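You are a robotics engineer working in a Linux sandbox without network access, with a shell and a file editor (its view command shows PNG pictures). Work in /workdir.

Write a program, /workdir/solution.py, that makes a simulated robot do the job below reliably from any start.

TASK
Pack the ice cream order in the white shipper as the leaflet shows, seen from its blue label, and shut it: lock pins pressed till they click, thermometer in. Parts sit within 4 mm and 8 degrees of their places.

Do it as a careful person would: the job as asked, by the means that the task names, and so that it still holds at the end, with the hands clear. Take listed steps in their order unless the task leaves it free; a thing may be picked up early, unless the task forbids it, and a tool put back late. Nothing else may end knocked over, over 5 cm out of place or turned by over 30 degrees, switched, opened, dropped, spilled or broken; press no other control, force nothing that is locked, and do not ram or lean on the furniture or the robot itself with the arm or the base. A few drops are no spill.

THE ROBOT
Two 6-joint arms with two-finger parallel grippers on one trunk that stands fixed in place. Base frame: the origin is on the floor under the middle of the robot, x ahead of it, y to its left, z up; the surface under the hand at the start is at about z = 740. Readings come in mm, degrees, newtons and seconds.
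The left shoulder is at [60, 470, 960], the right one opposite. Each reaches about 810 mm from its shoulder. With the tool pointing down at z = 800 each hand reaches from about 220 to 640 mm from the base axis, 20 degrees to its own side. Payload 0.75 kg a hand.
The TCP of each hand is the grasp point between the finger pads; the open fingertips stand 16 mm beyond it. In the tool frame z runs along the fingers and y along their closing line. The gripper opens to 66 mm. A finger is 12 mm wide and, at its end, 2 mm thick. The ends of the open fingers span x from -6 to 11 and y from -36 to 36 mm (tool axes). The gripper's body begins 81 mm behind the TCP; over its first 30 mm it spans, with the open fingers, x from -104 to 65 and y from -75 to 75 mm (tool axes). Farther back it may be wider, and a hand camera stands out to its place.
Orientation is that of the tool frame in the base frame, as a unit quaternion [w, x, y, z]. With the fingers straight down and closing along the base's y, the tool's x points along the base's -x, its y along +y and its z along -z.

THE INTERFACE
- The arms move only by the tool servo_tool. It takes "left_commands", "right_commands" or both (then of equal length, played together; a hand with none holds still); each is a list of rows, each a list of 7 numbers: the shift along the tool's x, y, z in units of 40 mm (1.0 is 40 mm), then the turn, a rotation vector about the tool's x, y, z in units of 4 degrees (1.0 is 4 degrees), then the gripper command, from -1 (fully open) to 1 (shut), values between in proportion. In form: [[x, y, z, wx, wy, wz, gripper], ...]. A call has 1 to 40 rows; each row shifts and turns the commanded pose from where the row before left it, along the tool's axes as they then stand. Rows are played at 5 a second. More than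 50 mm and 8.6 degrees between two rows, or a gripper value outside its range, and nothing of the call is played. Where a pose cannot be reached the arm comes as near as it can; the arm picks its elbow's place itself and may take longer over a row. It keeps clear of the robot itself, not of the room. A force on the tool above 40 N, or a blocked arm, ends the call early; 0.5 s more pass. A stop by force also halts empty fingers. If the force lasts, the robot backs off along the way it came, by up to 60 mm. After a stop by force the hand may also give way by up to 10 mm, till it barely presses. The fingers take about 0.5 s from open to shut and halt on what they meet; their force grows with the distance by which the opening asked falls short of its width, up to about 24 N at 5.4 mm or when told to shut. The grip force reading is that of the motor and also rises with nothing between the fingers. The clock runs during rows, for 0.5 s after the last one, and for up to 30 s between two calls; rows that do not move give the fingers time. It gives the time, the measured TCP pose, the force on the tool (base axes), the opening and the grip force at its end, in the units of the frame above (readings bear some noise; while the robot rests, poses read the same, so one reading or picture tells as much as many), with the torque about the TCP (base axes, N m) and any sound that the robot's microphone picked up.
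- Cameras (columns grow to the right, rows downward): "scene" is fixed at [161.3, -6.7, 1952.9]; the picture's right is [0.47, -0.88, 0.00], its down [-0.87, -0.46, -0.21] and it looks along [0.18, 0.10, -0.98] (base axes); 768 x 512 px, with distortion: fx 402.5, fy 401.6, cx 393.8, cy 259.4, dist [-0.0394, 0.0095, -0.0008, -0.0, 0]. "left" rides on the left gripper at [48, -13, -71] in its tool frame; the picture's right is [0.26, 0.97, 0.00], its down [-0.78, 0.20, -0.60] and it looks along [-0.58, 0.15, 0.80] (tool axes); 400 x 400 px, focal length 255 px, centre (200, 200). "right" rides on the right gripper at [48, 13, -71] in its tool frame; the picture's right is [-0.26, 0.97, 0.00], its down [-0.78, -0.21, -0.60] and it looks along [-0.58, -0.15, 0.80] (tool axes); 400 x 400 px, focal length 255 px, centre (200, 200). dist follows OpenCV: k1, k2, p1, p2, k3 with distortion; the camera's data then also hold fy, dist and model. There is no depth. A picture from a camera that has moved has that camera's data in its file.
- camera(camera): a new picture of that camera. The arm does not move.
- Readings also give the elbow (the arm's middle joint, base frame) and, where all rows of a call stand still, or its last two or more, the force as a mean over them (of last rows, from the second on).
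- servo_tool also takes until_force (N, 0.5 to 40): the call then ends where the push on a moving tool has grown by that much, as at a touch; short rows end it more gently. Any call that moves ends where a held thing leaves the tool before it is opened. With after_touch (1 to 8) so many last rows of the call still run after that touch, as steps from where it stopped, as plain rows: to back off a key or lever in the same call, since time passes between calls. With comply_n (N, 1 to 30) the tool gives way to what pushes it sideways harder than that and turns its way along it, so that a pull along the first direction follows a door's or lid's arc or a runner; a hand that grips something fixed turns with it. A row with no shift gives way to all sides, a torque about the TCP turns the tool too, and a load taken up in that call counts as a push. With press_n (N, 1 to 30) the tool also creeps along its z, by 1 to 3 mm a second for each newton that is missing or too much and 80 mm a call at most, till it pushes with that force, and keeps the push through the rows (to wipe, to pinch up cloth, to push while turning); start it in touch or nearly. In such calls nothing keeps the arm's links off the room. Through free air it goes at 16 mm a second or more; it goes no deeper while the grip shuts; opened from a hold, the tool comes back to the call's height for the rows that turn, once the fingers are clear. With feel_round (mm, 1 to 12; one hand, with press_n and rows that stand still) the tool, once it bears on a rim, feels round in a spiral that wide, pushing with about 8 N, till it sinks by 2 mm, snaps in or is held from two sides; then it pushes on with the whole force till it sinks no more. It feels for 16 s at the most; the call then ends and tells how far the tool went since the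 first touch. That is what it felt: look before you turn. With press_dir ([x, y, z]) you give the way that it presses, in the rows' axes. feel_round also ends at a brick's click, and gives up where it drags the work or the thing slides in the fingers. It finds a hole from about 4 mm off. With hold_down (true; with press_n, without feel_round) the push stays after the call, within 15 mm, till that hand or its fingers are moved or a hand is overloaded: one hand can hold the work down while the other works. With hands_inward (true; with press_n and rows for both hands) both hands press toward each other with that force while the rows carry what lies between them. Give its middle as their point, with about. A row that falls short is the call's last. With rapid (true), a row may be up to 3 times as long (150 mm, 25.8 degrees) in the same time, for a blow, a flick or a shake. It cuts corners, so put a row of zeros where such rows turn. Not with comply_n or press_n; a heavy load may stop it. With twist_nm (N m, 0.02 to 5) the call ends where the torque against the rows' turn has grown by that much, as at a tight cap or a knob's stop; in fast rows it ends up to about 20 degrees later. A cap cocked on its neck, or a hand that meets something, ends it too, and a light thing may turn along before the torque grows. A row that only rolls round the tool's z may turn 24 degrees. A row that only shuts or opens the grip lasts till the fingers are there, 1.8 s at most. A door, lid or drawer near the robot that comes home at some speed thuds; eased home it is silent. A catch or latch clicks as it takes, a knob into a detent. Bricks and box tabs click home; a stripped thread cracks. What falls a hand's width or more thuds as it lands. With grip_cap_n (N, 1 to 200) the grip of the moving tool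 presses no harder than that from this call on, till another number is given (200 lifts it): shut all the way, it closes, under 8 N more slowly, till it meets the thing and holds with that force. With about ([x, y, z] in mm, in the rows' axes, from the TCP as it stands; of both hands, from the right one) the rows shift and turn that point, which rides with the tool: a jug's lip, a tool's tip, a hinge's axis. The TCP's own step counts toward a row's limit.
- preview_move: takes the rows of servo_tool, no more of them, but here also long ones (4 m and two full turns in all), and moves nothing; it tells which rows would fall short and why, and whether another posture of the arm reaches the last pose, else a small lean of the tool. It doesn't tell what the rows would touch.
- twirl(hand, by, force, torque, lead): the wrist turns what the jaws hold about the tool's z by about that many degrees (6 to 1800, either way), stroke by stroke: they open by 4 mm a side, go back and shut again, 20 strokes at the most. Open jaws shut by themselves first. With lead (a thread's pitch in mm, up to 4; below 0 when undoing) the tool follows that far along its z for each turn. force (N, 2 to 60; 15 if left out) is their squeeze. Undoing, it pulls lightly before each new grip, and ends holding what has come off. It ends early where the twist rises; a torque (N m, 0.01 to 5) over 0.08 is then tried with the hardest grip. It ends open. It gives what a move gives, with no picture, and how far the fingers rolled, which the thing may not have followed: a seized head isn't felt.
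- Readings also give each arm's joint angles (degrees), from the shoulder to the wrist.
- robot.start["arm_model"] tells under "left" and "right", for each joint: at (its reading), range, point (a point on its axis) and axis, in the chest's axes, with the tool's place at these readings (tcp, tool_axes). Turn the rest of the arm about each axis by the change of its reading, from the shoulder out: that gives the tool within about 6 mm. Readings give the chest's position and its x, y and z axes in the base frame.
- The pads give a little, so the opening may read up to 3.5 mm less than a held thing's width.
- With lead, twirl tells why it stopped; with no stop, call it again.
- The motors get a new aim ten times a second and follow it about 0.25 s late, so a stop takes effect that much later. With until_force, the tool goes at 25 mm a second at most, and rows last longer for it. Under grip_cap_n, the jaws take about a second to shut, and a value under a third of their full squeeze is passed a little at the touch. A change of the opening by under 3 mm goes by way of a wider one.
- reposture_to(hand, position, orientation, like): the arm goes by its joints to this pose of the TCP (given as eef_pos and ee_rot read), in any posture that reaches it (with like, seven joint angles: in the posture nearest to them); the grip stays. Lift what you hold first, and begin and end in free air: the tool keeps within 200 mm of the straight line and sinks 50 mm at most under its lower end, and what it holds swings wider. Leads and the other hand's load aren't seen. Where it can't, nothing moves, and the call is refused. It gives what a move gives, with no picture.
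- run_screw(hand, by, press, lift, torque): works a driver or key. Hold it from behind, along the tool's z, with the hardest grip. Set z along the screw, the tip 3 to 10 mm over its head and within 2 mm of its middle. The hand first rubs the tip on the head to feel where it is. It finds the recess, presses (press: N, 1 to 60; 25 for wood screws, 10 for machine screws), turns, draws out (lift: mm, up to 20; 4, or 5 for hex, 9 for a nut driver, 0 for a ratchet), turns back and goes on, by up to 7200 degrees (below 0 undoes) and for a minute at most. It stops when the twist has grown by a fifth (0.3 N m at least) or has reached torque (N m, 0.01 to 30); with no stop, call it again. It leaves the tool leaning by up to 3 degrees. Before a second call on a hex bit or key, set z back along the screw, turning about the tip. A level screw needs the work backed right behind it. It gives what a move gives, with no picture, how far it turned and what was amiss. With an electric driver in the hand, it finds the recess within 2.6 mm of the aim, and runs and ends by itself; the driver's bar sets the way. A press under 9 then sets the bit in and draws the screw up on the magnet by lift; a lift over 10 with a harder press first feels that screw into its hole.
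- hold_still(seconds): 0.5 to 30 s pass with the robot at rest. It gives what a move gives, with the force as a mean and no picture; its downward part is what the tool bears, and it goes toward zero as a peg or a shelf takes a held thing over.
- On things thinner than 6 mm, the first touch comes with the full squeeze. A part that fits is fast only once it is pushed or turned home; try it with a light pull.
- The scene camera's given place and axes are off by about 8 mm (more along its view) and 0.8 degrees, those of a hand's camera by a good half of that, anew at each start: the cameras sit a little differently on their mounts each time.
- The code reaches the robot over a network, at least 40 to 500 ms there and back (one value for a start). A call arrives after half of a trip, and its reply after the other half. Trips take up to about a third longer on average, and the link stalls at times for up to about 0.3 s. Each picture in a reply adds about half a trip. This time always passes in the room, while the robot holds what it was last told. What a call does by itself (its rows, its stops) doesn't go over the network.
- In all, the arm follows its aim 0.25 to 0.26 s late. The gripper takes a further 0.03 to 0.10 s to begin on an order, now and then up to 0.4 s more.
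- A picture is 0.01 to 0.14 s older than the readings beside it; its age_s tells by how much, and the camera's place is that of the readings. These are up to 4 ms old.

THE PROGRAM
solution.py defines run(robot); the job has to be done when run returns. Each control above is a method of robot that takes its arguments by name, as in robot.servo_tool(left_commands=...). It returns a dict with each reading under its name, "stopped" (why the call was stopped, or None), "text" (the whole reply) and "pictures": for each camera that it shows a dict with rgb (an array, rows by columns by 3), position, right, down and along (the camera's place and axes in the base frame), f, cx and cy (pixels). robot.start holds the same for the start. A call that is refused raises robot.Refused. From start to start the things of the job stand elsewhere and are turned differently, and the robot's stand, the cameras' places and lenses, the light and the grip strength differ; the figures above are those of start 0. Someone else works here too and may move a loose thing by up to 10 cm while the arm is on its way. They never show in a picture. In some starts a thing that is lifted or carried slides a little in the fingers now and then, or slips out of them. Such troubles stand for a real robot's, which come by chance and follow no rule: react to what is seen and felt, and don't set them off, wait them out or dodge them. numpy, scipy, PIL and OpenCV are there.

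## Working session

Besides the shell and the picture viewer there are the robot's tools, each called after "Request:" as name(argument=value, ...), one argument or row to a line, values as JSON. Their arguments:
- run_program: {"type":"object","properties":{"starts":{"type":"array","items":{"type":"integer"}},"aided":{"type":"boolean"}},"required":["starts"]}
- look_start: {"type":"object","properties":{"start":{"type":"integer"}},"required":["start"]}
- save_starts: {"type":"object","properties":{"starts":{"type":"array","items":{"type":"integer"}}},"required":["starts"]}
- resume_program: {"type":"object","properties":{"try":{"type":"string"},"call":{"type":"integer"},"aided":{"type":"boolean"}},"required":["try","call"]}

Start 0 reads:
time: 0.0
left_eef_pos: [383.0, 168.9, 980.1]
left_ee_rot: [-0.005, 0.0, 1.0, 0.005]
left_contact_force: [-0.1, 0.2, 0.4]
left_wrist_torque: [0.02, 0.0, 0.02]
left_grip_width: 65.9
left_finger_force: 0.1
left_joint angles: [43.0, 17.8, 0.0, 81.3, 0.0, 81.7, 43.0]
left_elbow: [168.0, 369.3, 1227.0]
right_eef_pos: [324.5, -141.0, 1013.7]
right_ee_rot: [-0.004, -0.001, 1.0, -0.003]
right_contact_force: [-1.3, -0.1, 0.0]
right_wrist_torque: [0.05, 0.02, -0.03]
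right_grip_width: 65.9
right_finger_force: 0.1
right_joint angles: [51.1, 12.9, 0.0, 82.0, 0.1, 85.7, 51.0]
right_elbow: [138.0, -372.9, 1239.0]
chest position: [0.1, 0.1, 960.0]
chest axes: [[1.0, 0.0, 0.0], [0.0, 1.0, 0.0], [0.0, 0.0, 1.0]]
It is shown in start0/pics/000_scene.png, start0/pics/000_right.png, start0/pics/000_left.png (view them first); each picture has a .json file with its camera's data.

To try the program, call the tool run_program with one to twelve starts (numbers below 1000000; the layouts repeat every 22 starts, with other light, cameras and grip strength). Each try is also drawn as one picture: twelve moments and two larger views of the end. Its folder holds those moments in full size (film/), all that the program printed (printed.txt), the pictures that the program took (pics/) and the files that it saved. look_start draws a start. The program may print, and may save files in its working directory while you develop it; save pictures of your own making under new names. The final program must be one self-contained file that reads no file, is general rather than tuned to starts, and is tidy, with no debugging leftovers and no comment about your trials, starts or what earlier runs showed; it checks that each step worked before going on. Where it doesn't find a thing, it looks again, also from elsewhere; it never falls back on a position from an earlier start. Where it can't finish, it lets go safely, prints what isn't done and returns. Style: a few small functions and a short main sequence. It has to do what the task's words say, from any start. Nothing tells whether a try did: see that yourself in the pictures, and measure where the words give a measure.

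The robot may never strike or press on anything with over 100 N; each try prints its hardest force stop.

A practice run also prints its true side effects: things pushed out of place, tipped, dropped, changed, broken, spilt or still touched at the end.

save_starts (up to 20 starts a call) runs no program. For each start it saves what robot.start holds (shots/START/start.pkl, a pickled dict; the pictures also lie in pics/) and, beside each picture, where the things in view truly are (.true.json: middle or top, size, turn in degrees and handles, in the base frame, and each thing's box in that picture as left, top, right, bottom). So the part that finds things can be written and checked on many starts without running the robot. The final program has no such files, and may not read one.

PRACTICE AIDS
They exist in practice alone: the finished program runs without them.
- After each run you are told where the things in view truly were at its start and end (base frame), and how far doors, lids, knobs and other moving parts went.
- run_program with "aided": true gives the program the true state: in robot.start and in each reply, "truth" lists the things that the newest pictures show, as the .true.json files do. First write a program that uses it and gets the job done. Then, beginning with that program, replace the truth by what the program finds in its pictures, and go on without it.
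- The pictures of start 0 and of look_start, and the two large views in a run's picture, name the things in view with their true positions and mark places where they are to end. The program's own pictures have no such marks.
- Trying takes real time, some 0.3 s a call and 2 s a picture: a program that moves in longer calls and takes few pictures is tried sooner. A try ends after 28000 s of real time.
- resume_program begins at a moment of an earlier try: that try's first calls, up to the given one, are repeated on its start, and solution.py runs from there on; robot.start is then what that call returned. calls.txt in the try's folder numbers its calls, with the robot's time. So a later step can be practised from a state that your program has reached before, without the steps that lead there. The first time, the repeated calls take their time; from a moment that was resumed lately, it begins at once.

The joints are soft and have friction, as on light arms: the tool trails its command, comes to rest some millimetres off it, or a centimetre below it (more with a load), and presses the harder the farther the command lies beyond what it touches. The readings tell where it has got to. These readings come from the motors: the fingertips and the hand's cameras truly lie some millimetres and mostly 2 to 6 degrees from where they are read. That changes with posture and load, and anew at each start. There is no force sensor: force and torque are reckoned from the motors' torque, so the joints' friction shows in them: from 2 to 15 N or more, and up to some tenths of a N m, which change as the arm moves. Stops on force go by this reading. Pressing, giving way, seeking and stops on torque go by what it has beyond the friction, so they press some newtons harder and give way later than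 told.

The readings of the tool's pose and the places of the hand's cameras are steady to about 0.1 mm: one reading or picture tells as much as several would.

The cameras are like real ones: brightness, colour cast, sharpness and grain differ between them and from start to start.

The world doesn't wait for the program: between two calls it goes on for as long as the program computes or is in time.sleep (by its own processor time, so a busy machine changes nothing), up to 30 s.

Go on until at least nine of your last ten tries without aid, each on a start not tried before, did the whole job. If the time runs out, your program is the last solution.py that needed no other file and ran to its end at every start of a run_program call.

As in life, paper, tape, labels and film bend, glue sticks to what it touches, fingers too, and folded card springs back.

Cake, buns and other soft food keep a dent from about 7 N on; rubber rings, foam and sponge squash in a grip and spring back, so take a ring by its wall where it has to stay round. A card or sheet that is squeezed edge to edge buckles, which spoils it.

```bash
cd /workdir; ls -laR . | head -50; cat start0/pics/*.json; nproc; free -g
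```

```text
.:
total 16
drwxr-xr-x  4 agent agent 4096 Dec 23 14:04 .
drwxr-xr-x 22 root  root  4096 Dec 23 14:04 ..
drwxr-xr-x  2 agent agent 4096 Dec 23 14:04 pics
drwxr-xr-x  3 agent agent 4096 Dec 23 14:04 start0

./pics:
total 8
drwxr-xr-x 2 agent agent 4096 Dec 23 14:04 .
drwxr-xr-x 4 agent agent 4096 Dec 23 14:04 ..

./start0:
total 12
drwxr-xr-x 3 agent agent 4096 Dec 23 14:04 .
drwxr-xr-x 4 agent agent 4096 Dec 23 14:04 ..
drwxr-xr-x 2 agent agent 4096 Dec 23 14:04 pics

./start0/pics:
total 1132
drwxr-xr-x 2 agent agent   4096 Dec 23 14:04 .
drwxr-xr-x 3 agent agent   4096 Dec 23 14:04 ..
-rw-r--r-- 1 agent agent    195 Jan  1  1970 000_left.json
-rw-r--r-- 1 agent agent 253027 Jan  1  1970 000_left.png
-rw-r--r-- 1 agent agent    199 Jan  1  1970 000_right.json
-rw-r--r-- 1 agent agent 244498 Jan  1  1970 000_right.png
-rw-r--r-- 1 agent agent    272 Jan  1  1970 000_scene.json
-rw-r--r-- 1 agent agent 638525 Jan  1  1970 000_scene.png
{"position": [334.6, 155.0, 1051.4], "right": [-0.2566, 0.9664, 0.0128], "down": [0.7811, 0.1996, 0.5917], "along": [0.5693, 0.1618, -0.806], "f": 254.6, "cx": 200.0, "cy": 200.0, "age_s": 0.041}{"position": [277.4, -129.3, 1084.1], "right": [0.2528, 0.9674, -0.0088], "down": [0.7803, -0.1984, 0.5931], "along": [0.5721, -0.1567, -0.8051], "f": 254.6, "cx": 200.0, "cy": 200.0, "age_s": 0.046}{"position": [161.3, -6.7, 1952.9], "right": [0.4659, -0.8848, 0.0], "down": [-0.8658, -0.4558, -0.2065], "along": [0.1828, 0.0962, -0.9784], "f": 402.5, "cx": 393.8, "cy": 259.4, "fy": 401.6, "dist": [-0.0394, 0.0095, -0.0008, -0.0, 0], "model": "radial", "age_s": 0.111}2
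               total        used        free      shared  buff/cache   available
Mem:               3           0           3           0           0           3
Swap:              0           0           0
```

View /workdir/start0/pics/000_scene.png

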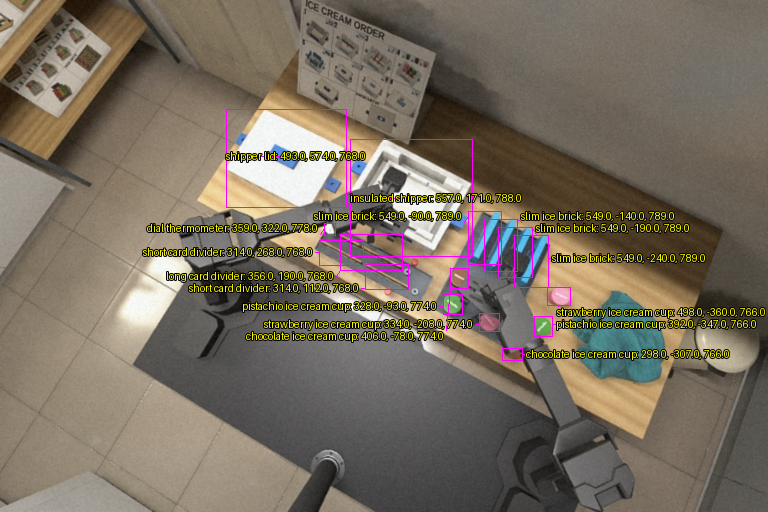

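View /workdir/start0/pics/000_right.png

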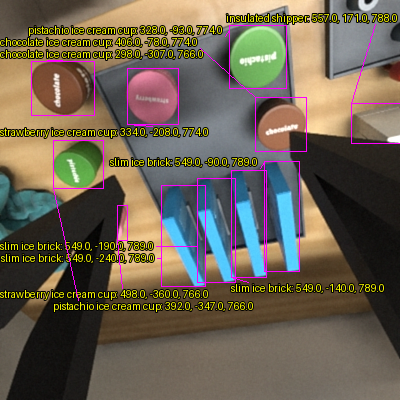

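View /workdir/start0/pics/000_left.png

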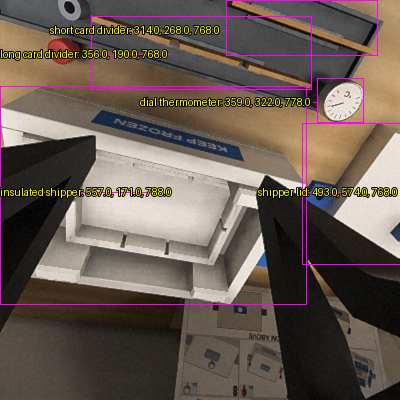

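Request:
save_starts(
  starts=[0,1,2,3,4,5,6,7,8,9,10,11,12,13,14,15,16,17,18,19],
)

```text
shots/0: start.pkl, pics/000_scene.true.json, pics/000_right.true.json, pics/000_left.true.json
shots/1: start.pkl, pics/000_scene.true.json, pics/000_right.true.json, pics/000_left.true.json
shots/2: start.pkl, pics/000_scene.true.json, pics/000_right.true.json, pics/000_left.true.json
shots/3: start.pkl, pics/000_scene.true.json, pics/000_right.true.json, pics/000_left.true.json
shots/4: start.pkl, pics/000_scene.true.json, pics/000_right.true.json, pics/000_left.true.json
shots/5: start.pkl, pics/000_scene.true.json, pics/000_right.true.json, pics/000_left.true.json
shots/6: start.pkl, pics/000_scene.true.json, pics/000_right.true.json, pics/000_left.true.json
shots/7: start.pkl, pics/000_scene.true.json, pics/000_right.true.json, pics/000_left.true.json
shots/8: start.pkl, pics/000_scene.true.json, pics/000_right.true.json, pics/000_left.true.json
shots/9: start.pkl, pics/000_scene.true.json, pics/000_right.true.json, pics/000_left.true.json
shots/10: start.pkl, pics/000_scene.true.json, pics/000_right.true.json, pics/000_left.true.json
shots/11: start.pkl, pics/000_scene.true.json, pics/000_right.true.json, pics/000_left.true.json
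shots/12: start.pkl, pics/000_scene.true.json, pics/000_right.true.json, pics/000_left.true.json
shots/13: start.pkl, pics/000_scene.true.json, pics/000_right.true.json, pics/000_left.true.json
shots/14: start.pkl, pics/000_scene.true.json, pics/000_right.true.json, pics/000_left.true.json
shots/15: start.pkl, pics/000_scene.true.json, pics/000_right.true.json, pics/000_left.true.json
shots/16: start.pkl, pics/000_scene.true.json, pics/000_right.true.json, pics/000_left.true.json
shots/17: start.pkl, pics/000_scene.true.json, pics/000_right.true.json, pics/000_left.true.json
shots/18: start.pkl, pics/000_scene.true.json, pics/000_right.true.json, pics/000_left.true.json
shots/19: start.pkl, pics/000_scene.true.json, pics/000_right.true.json, pics/000_left.true.json
```

Request:
save_starts(
  starts=[20,21,22,23,24,25,26,27,28,29,30,31,32,33,34,35,36,37,38,39],
)

```text
shots/20: start.pkl, pics/000_scene.true.json, pics/000_right.true.json, pics/000_left.true.json
shots/21: start.pkl, pics/000_scene.true.json, pics/000_right.true.json, pics/000_left.true.json
shots/22: start.pkl, pics/000_scene.true.json, pics/000_right.true.json, pics/000_left.true.json
shots/23: start.pkl, pics/000_scene.true.json, pics/000_right.true.json, pics/000_left.true.json
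shots/24: start.pkl, pics/000_scene.true.json, pics/000_right.true.json, pics/000_left.true.json
shots/25: start.pkl, pics/000_scene.true.json, pics/000_right.true.json, pics/000_left.true.json
shots/26: start.pkl, pics/000_scene.true.json, pics/000_right.true.json, pics/000_left.true.json
shots/27: start.pkl, pics/000_scene.true.json, pics/000_right.true.json, pics/000_left.true.json
shots/28: start.pkl, pics/000_scene.true.json, pics/000_right.true.json, pics/000_left.true.json
shots/29: start.pkl, pics/000_scene.true.json, pics/000_right.true.json, pics/000_left.true.json
shots/30: start.pkl, pics/000_scene.true.json, pics/000_right.true.json, pics/000_left.true.json
shots/31: start.pkl, pics/000_scene.true.json, pics/000_right.true.json, pics/000_left.true.json
shots/32: start.pkl, pics/000_scene.true.json, pics/000_right.true.json, pics/000_left.true.json
shots/33: start.pkl, pics/000_scene.true.json, pics/000_right.true.json, pics/000_left.true.json
shots/34: start.pkl, pics/000_scene.true.json, pics/000_right.true.json, pics/000_left.true.json
shots/35: start.pkl, pics/000_scene.true.json, pics/000_right.true.json, pics/000_left.true.json
shots/36: start.pkl, pics/000_scene.true.json, pics/000_right.true.json, pics/000_left.true.json
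shots/37: start.pkl, pics/000_scene.true.json, pics/000_right.true.json, pics/000_left.true.json
shots/38: start.pkl, pics/000_scene.true.json, pics/000_right.true.json, pics/000_left.true.json
shots/39: start.pkl, pics/000_scene.true.json, pics/000_right.true.json, pics/000_left.true.json
```

```bash
cd /workdir; ls shots/0 shots/0/pics; cat shots/0/pics/000_scene.true.json; python3 -c "
import pickle
d=pickle.load(open('shots/0/start.pkl','rb'))
for k,v in d.items():
    if k!='pictures': print(k, v)
for k,v in d['pictures'].items(): print(k, {a:b for a,b in v.items() if a!='rgb'})
"; python3 -V; python3 -c "import cv2,scipy,numpy;print(cv2.__version__,scipy.__version__,numpy.__version__)"; pip list 2>/dev/null; which gcc g++
```

```text
shots/0:
pics
start.pkl

shots/0/pics:
000_left.json
000_left.png
000_left.true.json
000_right.json
000_right.png
000_right.true.json
000_scene.json
000_scene.png
000_scene.true.json
{"time_s": 0.0, "things": [{"name": "insulated shipper", "centre": [557.0, 171.0, 788.0], "size": [376.0, 234.0, 97.0], "yaw": -91.0, "tilt": 0, "foot_top_z": [740.0, 837.0], "box": [350, 139, 472, 256]}, {"name": "shipper lid", "centre": [493.0, 574.0, 768.0], "size": [376.0, 234.0, 56.0], "yaw": -90.0, "tilt": 0, "foot_top_z": [740.0, 796.0], "box": [226, 109, 346, 207]}, {"name": "slim ice brick", "centre": [549.0, -90.0, 789.0], "size": [150.0, 18.0, 82.0], "yaw": 0.0, "tilt": 0, "foot_top_z": [748.0, 830.0], "box": [468, 211, 501, 264]}, {"name": "slim ice brick", "centre": [549.0, -140.0, 789.0], "size": [150.0, 18.0, 82.0], "yaw": 0.0, "tilt": 0, "foot_top_z": [748.0, 830.0], "box": [484, 219, 517, 271]}, {"name": "slim ice brick", "centre": [549.0, -190.0, 789.0], "size": [150.0, 18.0, 82.0], "yaw": 0.0, "tilt": 0, "foot_top_z": [748.0, 830.0], "box":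 [498, 227, 532, 277]}, {"name": "slim ice brick", "centre": [549.0, -240.0, 789.0], "size": [150.0, 18.0, 82.0], "yaw": 0.0, "tilt": 0, "foot_top_z": [748.0, 830.0], "box": [514, 235, 548, 287]}, {"name": "strawberry ice cream cup", "centre": [334.0, -208.0, 774.0], "size": [54.0, 54.0, 52.0], "yaw": -112.0, "tilt": 0, "foot_top_z": [748.0, 800.0], "box": [479, 313, 499, 331]}, {"name": "strawberry ice cream cup", "centre": [498.0, -360.0, 766.0], "size": [54.0, 54.0, 52.0], "yaw": 93.0, "tilt": 0, "foot_top_z": [740.0, 792.0], "box": [547, 287, 570, 305]}, {"name": "chocolate ice cream cup", "centre": [298.0, -307.0, 766.0], "size": [54.0, 54.0, 52.0], "yaw": 148.0, "tilt": 0, "foot_top_z": [740.0, 792.0], "box": [502, 348, 522, 360]}, {"name": "chocolate ice cream cup", "centre": [406.0, -78.0, 774.0], "size": [54.0, 54.0, 52.0], "yaw": 87.0, "tilt": 0, "foot_top_z": [748.0, 800.0], "box": [450, 268, 468, 288]}, {"name": "pistachio ice cream cup", "centre": [328.0, -93.0, 774.0], "size": [54.0, 54.0, 52.0], "yaw": -99.0, "tilt": 0, "foot_top_z": [748.0, 800.0], "box": [443, 294, 462, 314]}, {"name": "pistachio ice cream cup", "centre": [392.0, -347.0, 766.0], "size": [54.0, 54.0, 52.0], "yaw": -18.0, "tilt": 0, "foot_top_z": [740.0, 792.0], "box": [534, 316, 552, 336]}, {"name": "long card divider", "centre": [356.0, 190.0, 768.0], "size": [208.0, 4.0, 40.0], "yaw": -90.0, "tilt": 0, "foot_top_z": [748.0, 788.0], "box": [340, 234, 402, 270]}, {"name": "short card divider", "centre": [314.0, 268.0, 768.0], "size": [142.0, 4.0, 40.0], "yaw": -90.0, "tilt": 0, "foot_top_z": [748.0, 788.0], "box": [319, 240, 363, 265]}, {"name": "short card divider", "centre": [314.0, 112.0, 768.0], "size": [142.0, 4.0, 40.0], "yaw": -90.0, "tilt": 0, "foot_top_z": [748.0, 788.0], "box":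 [365, 264, 408, 289]}, {"name": "dial thermometer", "centre": [359.0, 322.0, 778.0], "size": [38.0, 38.0, 59.0], "yaw": -90.0, "tilt": 0, "foot_top_z": [749.0, 808.0], "box": [324, 223, 335, 235]}]}stopped None
text time: 0.0
left_eef_pos: [383.0, 168.9, 980.1]
left_ee_rot: [-0.005, 0.0, 1.0, 0.005]
left_contact_force: [-0.1, 0.2, 0.4]
left_wrist_torque: [0.02, 0.0, 0.02]
left_grip_width: 65.9
left_finger_force: 0.1
left_joint angles: [43.0, 17.8, 0.0, 81.3, 0.0, 81.7, 43.0]
left_elbow: [168.0, 369.3, 1227.0]
right_eef_pos: [324.5, -141.0, 1013.7]
right_ee_rot: [-0.004, -0.001, 1.0, -0.003]
right_contact_force: [-1.3, -0.1, 0.0]
right_wrist_torque: [0.05, 0.02, -0.03]
right_grip_width: 65.9
right_finger_force: 0.1
right_joint angles: [51.1, 12.9, 0.0, 82.0, 0.1, 85.7, 51.0]
right_elbow: [138.0, -372.9, 1239.0]
chest position: [0.1, 0.1, 960.0]
chest axes: [[1.0, 0.0, 0.0], [0.0, 1.0, 0.0], [0.0, 0.0, 1.0]]
time 0.0
left_eef_pos [383.0, 168.9, 980.1]
left_ee_rot [-0.005, 0.0, 1.0, 0.005]
left_contact_force [-0.1, 0.2, 0.4]
left_wrist_torque [0.02, 0.0, 0.02]
left_grip_width 65.9
left_finger_force 0.1
left_joint angles [43.0, 17.8, 0.0, 81.3, 0.0, 81.7, 43.0]
left_elbow [168.0, 369.3, 1227.0]
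right_eef_pos [324.5, -141.0, 1013.7]
right_ee_rot [-0.004, -0.001, 1.0, -0.003]
right_contact_force [-1.3, -0.1, 0.0]
right_wrist_torque [0.05, 0.02, -0.03]
right_grip_width 65.9
right_finger_force 0.1
right_joint angles [51.1, 12.9, 0.0, 82.0, 0.1, 85.7, 51.0]
right_elbow [138.0, -372.9, 1239.0]
chest position [0.1, 0.1, 960.0]
chest axes [[1.0, 0.0, 0.0], [0.0, 1.0, 0.0], [0.0, 0.0, 1.0]]
arm_model {'left': {'at': [43.04, 17.81, 0.0, 81.33, -0.05, 81.75, 42.96], 'range': [[-175.0, 175.0], [-104.0, 70.0], [0.0, 0.0], [2.0, 178.0], [-175.0, 175.0], [-105.0, 126.0], [-175.0, 175.0]], 'point': [[60.0, 470.0, -48.0], [60.0, 470.0, 0.0], [60.0, 470.0, 0.0], [168.5, 368.7, 267.4], [312.8, 233.9, 235.6], [385.0, 166.5, 219.7], [383.8, 167.7, 115.0]], 'axis': [[0.0, 0.0, -1.0], [0.6825, 0.7309, 0.0], [0.0, 0.0, 0.0], [0.6825, 0.7309, 0.0], [-0.7216, 0.6739, 0.1589], [0.6826, 0.7308, 0.0008], [0.0108, -0.0112, 0.9999]], 'slides': [False, False, False, False, False, False, False], 'tcp': [382.9, 168.8, 20.0], 'tool_axes': [[-1.0, 0.0007, 0.01], [0.0008, 0.9999, 0.0112], [-0.01, 0.0112, -0.9999]]}, 'right': {'at': [51.13, 12.91, 0.0, 81.99, 0.11, 85.68, 50.97], 'range': [[-175.0, 175.0], [-104.0, 70.0], [0.0, 0.0], [2.0, 178.0], [-175.0, 175.0], [-105.0, 126.0], [-175.0, 175.0]], 'point': [[60.0, -470.0, -48.1], [60.0, -470.0, 0.0], [60.0, -470.0, 0.0], [138.5, -372.6, 279.1], [263.5, -217.5, 262.0], [326.1, -139.9, 253.5], [325.2, -140.6, 148.7]], 'axis': [[0.0, 0.0, 1.0], [-0.7786, 0.6275, 0.0], [0.0, 0.0, 0.0], [-0.7786, 0.6275, 0.0], [0.6252, 0.7758, -0.0854], [-0.7785, 0.6276, 0.0019], [-0.0078, -0.0067, -0.9999]], 'slides': [False, False, False, False, False, False, False], 'tcp': [324.6, -141.2, 53.8], 'tool_axes': [[-1.0, -0.0019, 0.007], [-0.002, 1.0, -0.0067], [-0.007,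 -0.0067, -1.0]]}}
scene {'position': array([ 161.3,   -6.7, 1952.9]), 'right': array([ 0.4659, -0.8848,  0.    ]), 'down': array([-0.8658, -0.4558, -0.2065]), 'along': array([ 0.1828,  0.0962, -0.9784]), 'f': 402.5, 'cx': 393.8, 'cy': 259.4, 'fy': 401.6, 'dist': array([-0.0394,  0.0095, -0.0008, -0.    ,  0.    ]), 'model': 'radial', 'age_s': 0.111}
right {'position': array([ 277.4, -129.3, 1084.1]), 'right': array([ 0.2528,  0.9674, -0.0088]), 'down': array([ 0.7803, -0.1984,  0.5931]), 'along': array([ 0.5721, -0.1567, -0.8051]), 'f': 254.6, 'cx': 200.0, 'cy': 200.0, 'age_s': 0.046}
left {'position': array([ 334.6,  155. , 1051.4]), 'right': array([-0.2566,  0.9664,  0.0128]), 'down': array([0.7811, 0.1996, 0.5917]), 'along': array([ 0.5693,  0.1618, -0.806 ]), 'f': 254.6, 'cx': 200.0, 'cy': 200.0, 'age_s': 0.041}
Python 3.13.15
4.12.0 1.16.1 2.3.5which: no gcc in (/usr/local/sbin:/usr/local/bin:/usr/sbin:/usr/bin:/sbin:/bin)
which: no g++ in (/usr/local/sbin:/usr/local/bin:/usr/sbin:/usr/bin:/sbin:/bin)
```

View /workdir/shots/0/pics/000_scene.png

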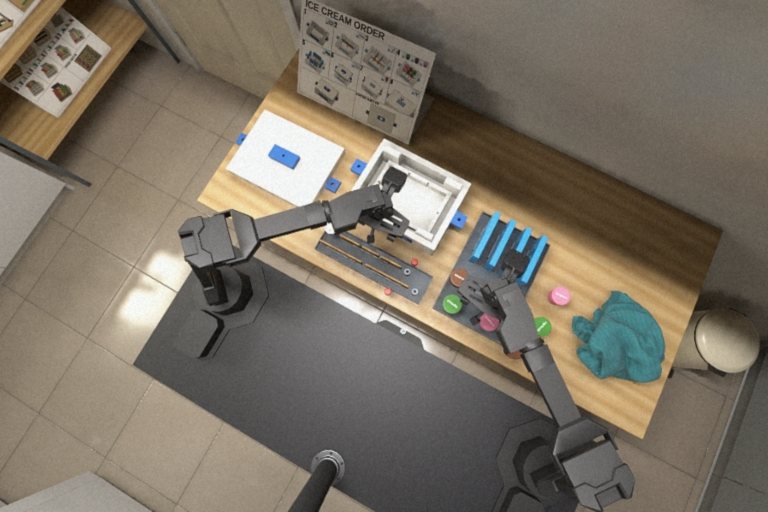

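```bash
cd /workdir; mkdir -p tmp; cat > mont.py <<'E'
import sys,cv2,numpy as np
def mont(files,cols,out,scale=1.0,labels=None):
    ims=[cv2.imread(f) if isinstance(f,str) else f for f in files]
    ims=[cv2.resize(i,None,fx=scale,fy=scale,interpolation=cv2.INTER_CUBIC if scale>1 else cv2.INTER_AREA) for i in ims]
    h=max(i.shape[0] for i in ims); w=max(i.shape[1] for i in ims)
    rows=(len(ims)+cols-1)//cols
    M=np.zeros((rows*h,cols*w,3),np.uint8)
    for k,i in enumerate(ims):
        r,c=divmod(k,cols); M[r*h:r*h+i.shape[0],c*w:c*w+i.shape[1]]=i
        l=labels[k] if labels else (files[k][-24:] if isinstance(files[k],str) else str(k))
        cv2.putText(M,str(l),(c*w+3,r*h+14),0,0.45,(0,0,0),3);cv2.putText(M,str(l),(c*w+3,r*h+14),0,0.45,(0,255,255),1)
    cv2.imwrite(out,M)
if __name__=='__main__':
    mont(sys.argv[4:],int(sys.argv[2]),sys.argv[1],float(sys.argv[3]))
E
python3 -c "
from mont import mont
for k in range(4):
    r=range(1+6*k,7+6*k)
    mont([f'shots/{i}/pics/000_scene.png' for i in r],2,f'tmp/m{k}.png',1,list(r))
"
python3 -c "
import json
for i in range(24):
    t=json.load(open(f'shots/{i}/pics/000_scene.true.json'))['things']
    print(i, len(t), '; '.join(f\"{x['name'].split()[0][:5]}{x['name'].split()[-1][:3]} {[int(v) for v in x['centre']]} {int(x['yaw'])}\" for x in t))
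"
```

```text
0 16 insulshi [557, 171, 788] -91; shipplid [493, 574, 768] -90; slimbri [549, -90, 789] 0; slimbri [549, -140, 789] 0; slimbri [549, -190, 789] 0; slimbri [549, -240, 789] 0; strawcup [334, -208, 774] -112; strawcup [498, -360, 766] 93; chococup [298, -307, 766] 148; chococup [406, -78, 774] 87; pistacup [328, -93, 774] -99; pistacup [392, -347, 766] -18; longdiv [356, 190, 768] -90; shortdiv [314, 268, 768] -90; shortdiv [314, 112, 768] -90; dialthe [359, 322, 778] -90
1 16 insulshi [669, 174, 788] 0; shipplid [477, 559, 768] 172; slimbri [599, -40, 789] 0; slimbri [599, -90, 789] 0; slimbri [599, -140, 789] 0; slimbri [599, -190, 789] 0; strawcup [373, -178, 774] -26; strawcup [462, -146, 774] -175; chococup [561, -291, 766] -83; chococup [469, -40, 774] -90; pistacup [391, -40, 774] -40; pistacup [472, -315, 766] -87; longdiv [406, 240, 768] -90; shortdiv [364, 318, 768] -90; shortdiv [364, 162, 768] -90; dialthe [331, 297, 760] -90
2 16 insulshi [559, 189, 788] -88; shipplid [478, 560, 768] 166; slimbri [549, -90, 789] 0; slimbri [549, -140, 789] 0; slimbri [549, -190, 789] 0; slimbri [549, -240, 789] 0; strawcup [341, -165, 774] -90; strawcup [361, -381, 766] 23; chococup [341, -240, 774] -65; chococup [419, -90, 774] -90; pistacup [643, -340, 766] -153; pistacup [419, -165, 774] -65; longdiv [356, 190, 768] -90; shortdiv [314, 268, 768] -90; shortdiv [314, 112, 768] -90; dialthe [359, 322, 778] -90
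3 16 insulshi [636, 161, 788] -1; shipplid [469, 544, 768] 9; slimbri [549, -90, 789] 0; slimbri [549, -140, 789] 0; slimbri [549, -190, 789] 0; slimbri [549, -240, 789] 0; strawcup [341, -165, 774] -90; strawcup [419, -240, 774] -115; chococup [501, -333, 766] 81; chococup [458, -14, 766] -5; pistacup [341, -90, 774] -40; pistacup [419, -165, 774] -65; longdiv [356, 190, 768] -90; shortdiv [314, 268, 768] -90; shortdiv [314, 112, 768] -90; dialthe [359, 322, 778] -90
4 16 insulshi [700, 170, 788] 172; shipplid [506, 587, 768] 0; slimbri [599, -40, 789] 0; slimbri [599, -90, 789] 0; slimbri [599, -140, 789] 0; slimbri [599, -190, 789] 0; strawcup [391, -115, 774] -90; strawcup [625, -317, 766] 143; chococup [490, -321, 766] -71; chococup [355, -295, 766] 24; pistacup [391, -40, 774] -40; pistacup [472, -170, 774] -118; longdiv [406, 240, 768] -90; shortdiv [364, 318, 768] -90; shortdiv [364, 162, 768] -90; dialthe [551, 331, 769] -19
5 16 insulshi [590, 214, 788] -92; shipplid [509, 544, 768] 0; slimbri [599, -40, 789] 0; slimbri [599, -90, 789] 0; slimbri [599, -140, 789] 0; slimbri [599, -190, 789] 0; strawcup [391, -115, 774] -90; strawcup [469, -190, 774] -115; chococup [381, -314, 766] 72; chococup [571, -293, 766] 65; pistacup [391, -40, 774] -40; pistacup [469, -115, 774] -65; longdiv [406, 240, 768] -90; shortdiv [364, 318, 768] -90; shortdiv [364, 162, 768] -90; dialthe [306, 399, 769] -163
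6 16 insulshi [617, 314, 788] -93; shipplid [522, 674, 768] -4; slimbri [599, 60, 789] 0; slimbri [599, 10, 789] 0; slimbri [599, -40, 789] 0; slimbri [599, -90, 789] 0; strawcup [486, -196, 766] 170; strawcup [469, -90, 774] -115; chococup [391, -90, 774] -65; chococup [469, 60, 774] -90; pistacup [391, 60, 774] -40; pistacup [469, -15, 774] -65; longdiv [406, 340, 768] -90; shortdiv [364, 418, 768] -90; shortdiv [364, 262, 768] -90; dialthe [468, 479, 769] 154
7 16 insulshi [528, 278, 788] -93; shipplid [475, 617, 768] 1; slimbri [549, 10, 789] 0; slimbri [549, -40, 789] 0; slimbri [549, -90, 789] 0; slimbri [549, -140, 789] 0; strawcup [323, -249, 766] -180; strawcup [340, -110, 774] -3; chococup [629, -271, 766] -143; chococup [419, 10, 774] -90; pistacup [341, 10, 774] -40; pistacup [425, -110, 774] 97; longdiv [356, 290, 768] -90; shortdiv [314, 368, 768] -90; shortdiv [314, 212, 768] -90; dialthe [359, 422, 778] -90
8 16 insulshi [597, 223, 788] -86; shipplid [530, 592, 768] -10; slimbri [599, -40, 789] 0; slimbri [599, -90, 789] 0; slimbri [599, -140, 789] 0; slimbri [599, -190, 789] 0; strawcup [319, -172, 766] -135; strawcup [428, -280, 766] -123; chococup [718, -259, 766] 113; chococup [469, -40, 774] -90; pistacup [391, -40, 774] -40; pistacup [424, -140, 774] 99; longdiv [406, 240, 768] -90; shortdiv [364, 318, 768] -90; shortdiv [364, 162, 768] -90; dialthe [409, 372, 778] -90
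9 16 insulshi [570, 188, 788] -88; shipplid [477, 564, 768] -2; slimbri [549, -90, 789] 0; slimbri [549, -140, 789] 0; slimbri [549, -190, 789] 0; slimbri [549, -240, 789] 0; strawcup [341, -165, 774] -90; strawcup [419, -240, 774] -115; chococup [305, -351, 766] 77; chococup [419, -90, 774] -90; pistacup [341, -90, 774] -40; pistacup [419, -165, 774] -65; longdiv [356, 190, 768] -90; shortdiv [314, 268, 768] -90; shortdiv [314, 112, 768] -90; dialthe [359, 322, 778] -90
10 16 insulshi [547, 162, 788] -89; shipplid [460, 495, 768] -2; slimbri [567, -86, 789] 0; slimbri [567, -136, 789] 0; slimbri [567, -186, 789] 0; slimbri [567, -236, 789] 0; strawcup [501, -349, 766] 137; strawcup [437, -236, 774] -115; chococup [327, -361, 766] -38; chococup [437, -86, 774] -90; pistacup [359, -85, 774] -40; pistacup [437, -161, 774] -65; longdiv [356, 190, 768] -90; shortdiv [314, 268, 768] -90; shortdiv [314, 112, 768] -90; dialthe [359, 322, 778] -90
11 16 insulshi [600, 205, 788] -90; shipplid [539, 587, 768] 8; slimbri [599, -40, 789] 0; slimbri [599, -90, 789] 0; slimbri [599, -140, 789] 0; slimbri [599, -190, 789] 0; strawcup [391, -115, 774] -90; strawcup [613, -301, 766] -53; chococup [351, -306, 766] 154; chococup [469, -40, 774] -90; pistacup [391, -40, 774] -40; pistacup [523, -321, 766] -171; longdiv [406, 240, 768] -90; shortdiv [364, 318, 768] -90; shortdiv [364, 162, 768] -90; dialthe [423, 392, 760] -161
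12 16 insulshi [590, 318, 788] -93; shipplid [522, 734, 768] -4; slimbri [599, 60, 789] 0; slimbri [599, 10, 789] 0; slimbri [599, -40, 789] 0; slimbri [599, -90, 789] 0; strawcup [391, -15, 774] -90; strawcup [469, -90, 774] -115; chococup [391, -90, 774] -65; chococup [564, -222, 766] -60; pistacup [391, 60, 774] -40; pistacup [469, -15, 774] -65; longdiv [406, 340, 768] -90; shortdiv [364, 418, 768] -90; shortdiv [364, 262, 768] -90; dialthe [497, 587, 769] -122
13 16 insulshi [535, 262, 788] -93; shipplid [477, 649, 768] 7; slimbri [549, 10, 789] 0; slimbri [549, -40, 789] 0; slimbri [549, -90, 789] 0; slimbri [549, -140, 789] 0; strawcup [277, -203, 766] 94; strawcup [596, -259, 766] 38; chococup [455, -214, 766] 16; chococup [419, 10, 774] -90; pistacup [341, 10, 774] -40; pistacup [424, -103, 774] -62; longdiv [356, 290, 768] -90; shortdiv [314, 368, 768] -90; shortdiv [314, 212, 768] -90; dialthe [359, 422, 778] -90
14 16 insulshi [610, 225, 788] -93; shipplid [475, 631, 768] 89; slimbri [597, -31, 789] 1; slimbri [598, -81, 789] 1; slimbri [599, -131, 789] 1; slimbri [600, -181, 789] 1; strawcup [317, -155, 766] -18; strawcup [469, -338, 766] -130; chococup [361, -301, 766] -90; chococup [684, -318, 766] -157; pistacup [389, -35, 774] -39; pistacup [469, -109, 774] -64; longdiv [406, 240, 768] -90; shortdiv [364, 318, 768] -90; shortdiv [364, 162, 768] -90; dialthe [331, 343, 759] -98
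15 16 insulshi [697, 211, 788] 2; shipplid [529, 620, 768] -3; slimbri [599, -40, 789] 0; slimbri [599, -90, 789] 0; slimbri [599, -140, 789] 0; slimbri [599, -190, 789] 0; strawcup [391, -115, 774] -90; strawcup [424, -308, 766] 120; chococup [588, -269, 766] 139; chococup [469, -40, 774] -90; pistacup [391, -40, 774] -40; pistacup [469, -115, 774] -65; longdiv [406, 240, 768] -90; shortdiv [364, 318, 768] -90; shortdiv [364, 162, 768] -90; dialthe [410, 412, 759] -168
16 16 insulshi [531, 62, 788] -94; shipplid [498, 476, 768] -83; slimbri [549, -190, 789] 0; slimbri [549, -240, 789] 0; slimbri [549, -290, 789] 0; slimbri [549, -340, 789] 0; strawcup [341, -265, 774] -90; strawcup [428, -452, 766] 123; chococup [520, -427, 766] -70; chococup [419, -190, 774] -90; pistacup [341, -190, 774] -40; pistacup [322, -463, 766] -97; longdiv [356, 90, 768] -90; shortdiv [314, 168, 768] -90; shortdiv [314, 12, 768] -90; dialthe [259, 119, 769] -170
17 16 insulshi [531, 264, 788] -87; shipplid [474, 662, 768] -90; slimbri [549, 10, 789] 0; slimbri [549, -40, 789] 0; slimbri [549, -90, 789] 0; slimbri [549, -140, 789] 0; strawcup [341, -65, 774] -90; strawcup [419, -140, 774] -115; chococup [320, -263, 766] -136; chococup [419, 10, 774] -90; pistacup [341, 10, 774] -40; pistacup [548, -277, 766] 72; longdiv [356, 290, 768] -90; shortdiv [314, 368, 768] -90; shortdiv [314, 212, 768] -90; dialthe [299, 508, 769] -172
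18 16 insulshi [607, 238, 788] -95; shipplid [540, 587, 768] 179; slimbri [599, -40, 789] 0; slimbri [599, -90, 789] 0; slimbri [599, -140, 789] 0; slimbri [599, -190, 789] 0; strawcup [391, -115, 774] -90; strawcup [413, -202, 774] -82; chococup [614, -302, 766] 161; chococup [469, -40, 774] -90; pistacup [391, -40, 774] -40; pistacup [320, -240, 766] 13; longdiv [406, 240, 768] -90; shortdiv [364, 318, 768] -90; shortdiv [364, 162, 768] -90; dialthe [409, 372, 778] -90
19 16 insulshi [585, 207, 788] -92; shipplid [512, 571, 768] -179; slimbri [599, -40, 789] 0; slimbri [599, -90, 789] 0; slimbri [599, -140, 789] 0; slimbri [599, -190, 789] 0; strawcup [381, -133, 774] 42; strawcup [469, -190, 774] -115; chococup [346, -276, 766] 120; chococup [469, -40, 774] -90; pistacup [391, -40, 774] -40; pistacup [465, -331, 766] 140; longdiv [406, 240, 768] -90; shortdiv [364, 318, 768] -90; shortdiv [364, 162, 768] -90; dialthe [327, 361, 768] 93
20 16 insulshi [679, 175, 788] -8; shipplid [527, 635, 768] 161; slimbri [599, -40, 789] 0; slimbri [599, -90, 789] 0; slimbri [599, -140, 789] 0; slimbri [599, -190, 789] 0; strawcup [515, -302, 766] 171; strawcup [396, -336, 766] -97; chococup [317, -225, 766] -48; chococup [469, -40, 774] -90; pistacup [601, -317, 766] -111; pistacup [389, -94, 774] -48; longdiv [406, 240, 768] -90; shortdiv [364, 318, 768] -90; shortdiv [364, 162, 768] -90; dialthe [313, 299, 759] -170
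21 16 insulshi [531, 170, 788] -90; shipplid [477, 580, 768] -144; slimbri [557, -85, 789] -1; slimbri [556, -135, 789] -1; slimbri [556, -185, 789] -1; slimbri [555, -235, 789] -1; strawcup [586, -332, 766] -8; strawcup [326, -344, 766] 19; chococup [347, -232, 774] -66; chococup [492, -368, 766] 7; pistacup [349, -82, 774] -41; pistacup [426, -158, 774] -66; longdiv [356, 190, 768] -90; shortdiv [314, 268, 768] -90; dialthe [359, 322, 778] -90; lockpin [277, 37, 763] -135
22 16 insulshi [557, 171, 788] -91; shipplid [493, 574, 768] -90; slimbri [549, -90, 789] 0; slimbri [549, -140, 789] 0; slimbri [549, -190, 789] 0; slimbri [549, -240, 789] 0; strawcup [334, -208, 774] -112; strawcup [498, -360, 766] 93; chococup [298, -307, 766] 148; chococup [406, -78, 774] 87; pistacup [328, -93, 774] -99; pistacup [392, -347, 766] -18; longdiv [356, 190, 768] -90; shortdiv [314, 268, 768] -90; shortdiv [314, 112, 768] -90; dialthe [359, 322, 778] -90
23 16 insulshi [669, 174, 788] 0; shipplid [477, 559, 768] 171; slimbri [599, -40, 789] 0; slimbri [599, -90, 789] 0; slimbri [599, -140, 789] 0; slimbri [599, -190, 789] 0; strawcup [373, -178, 774] -26; strawcup [462, -146, 774] -175; chococup [561, -291, 766] -83; chococup [469, -40, 774] -90; pistacup [391, -40, 774] -40; pistacup [472, -315, 766] -87; longdiv [406, 240, 768] -90; shortdiv [364, 318, 768] -90; shortdiv [364, 162, 768] -90; dialthe [331, 297, 760] -90
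```

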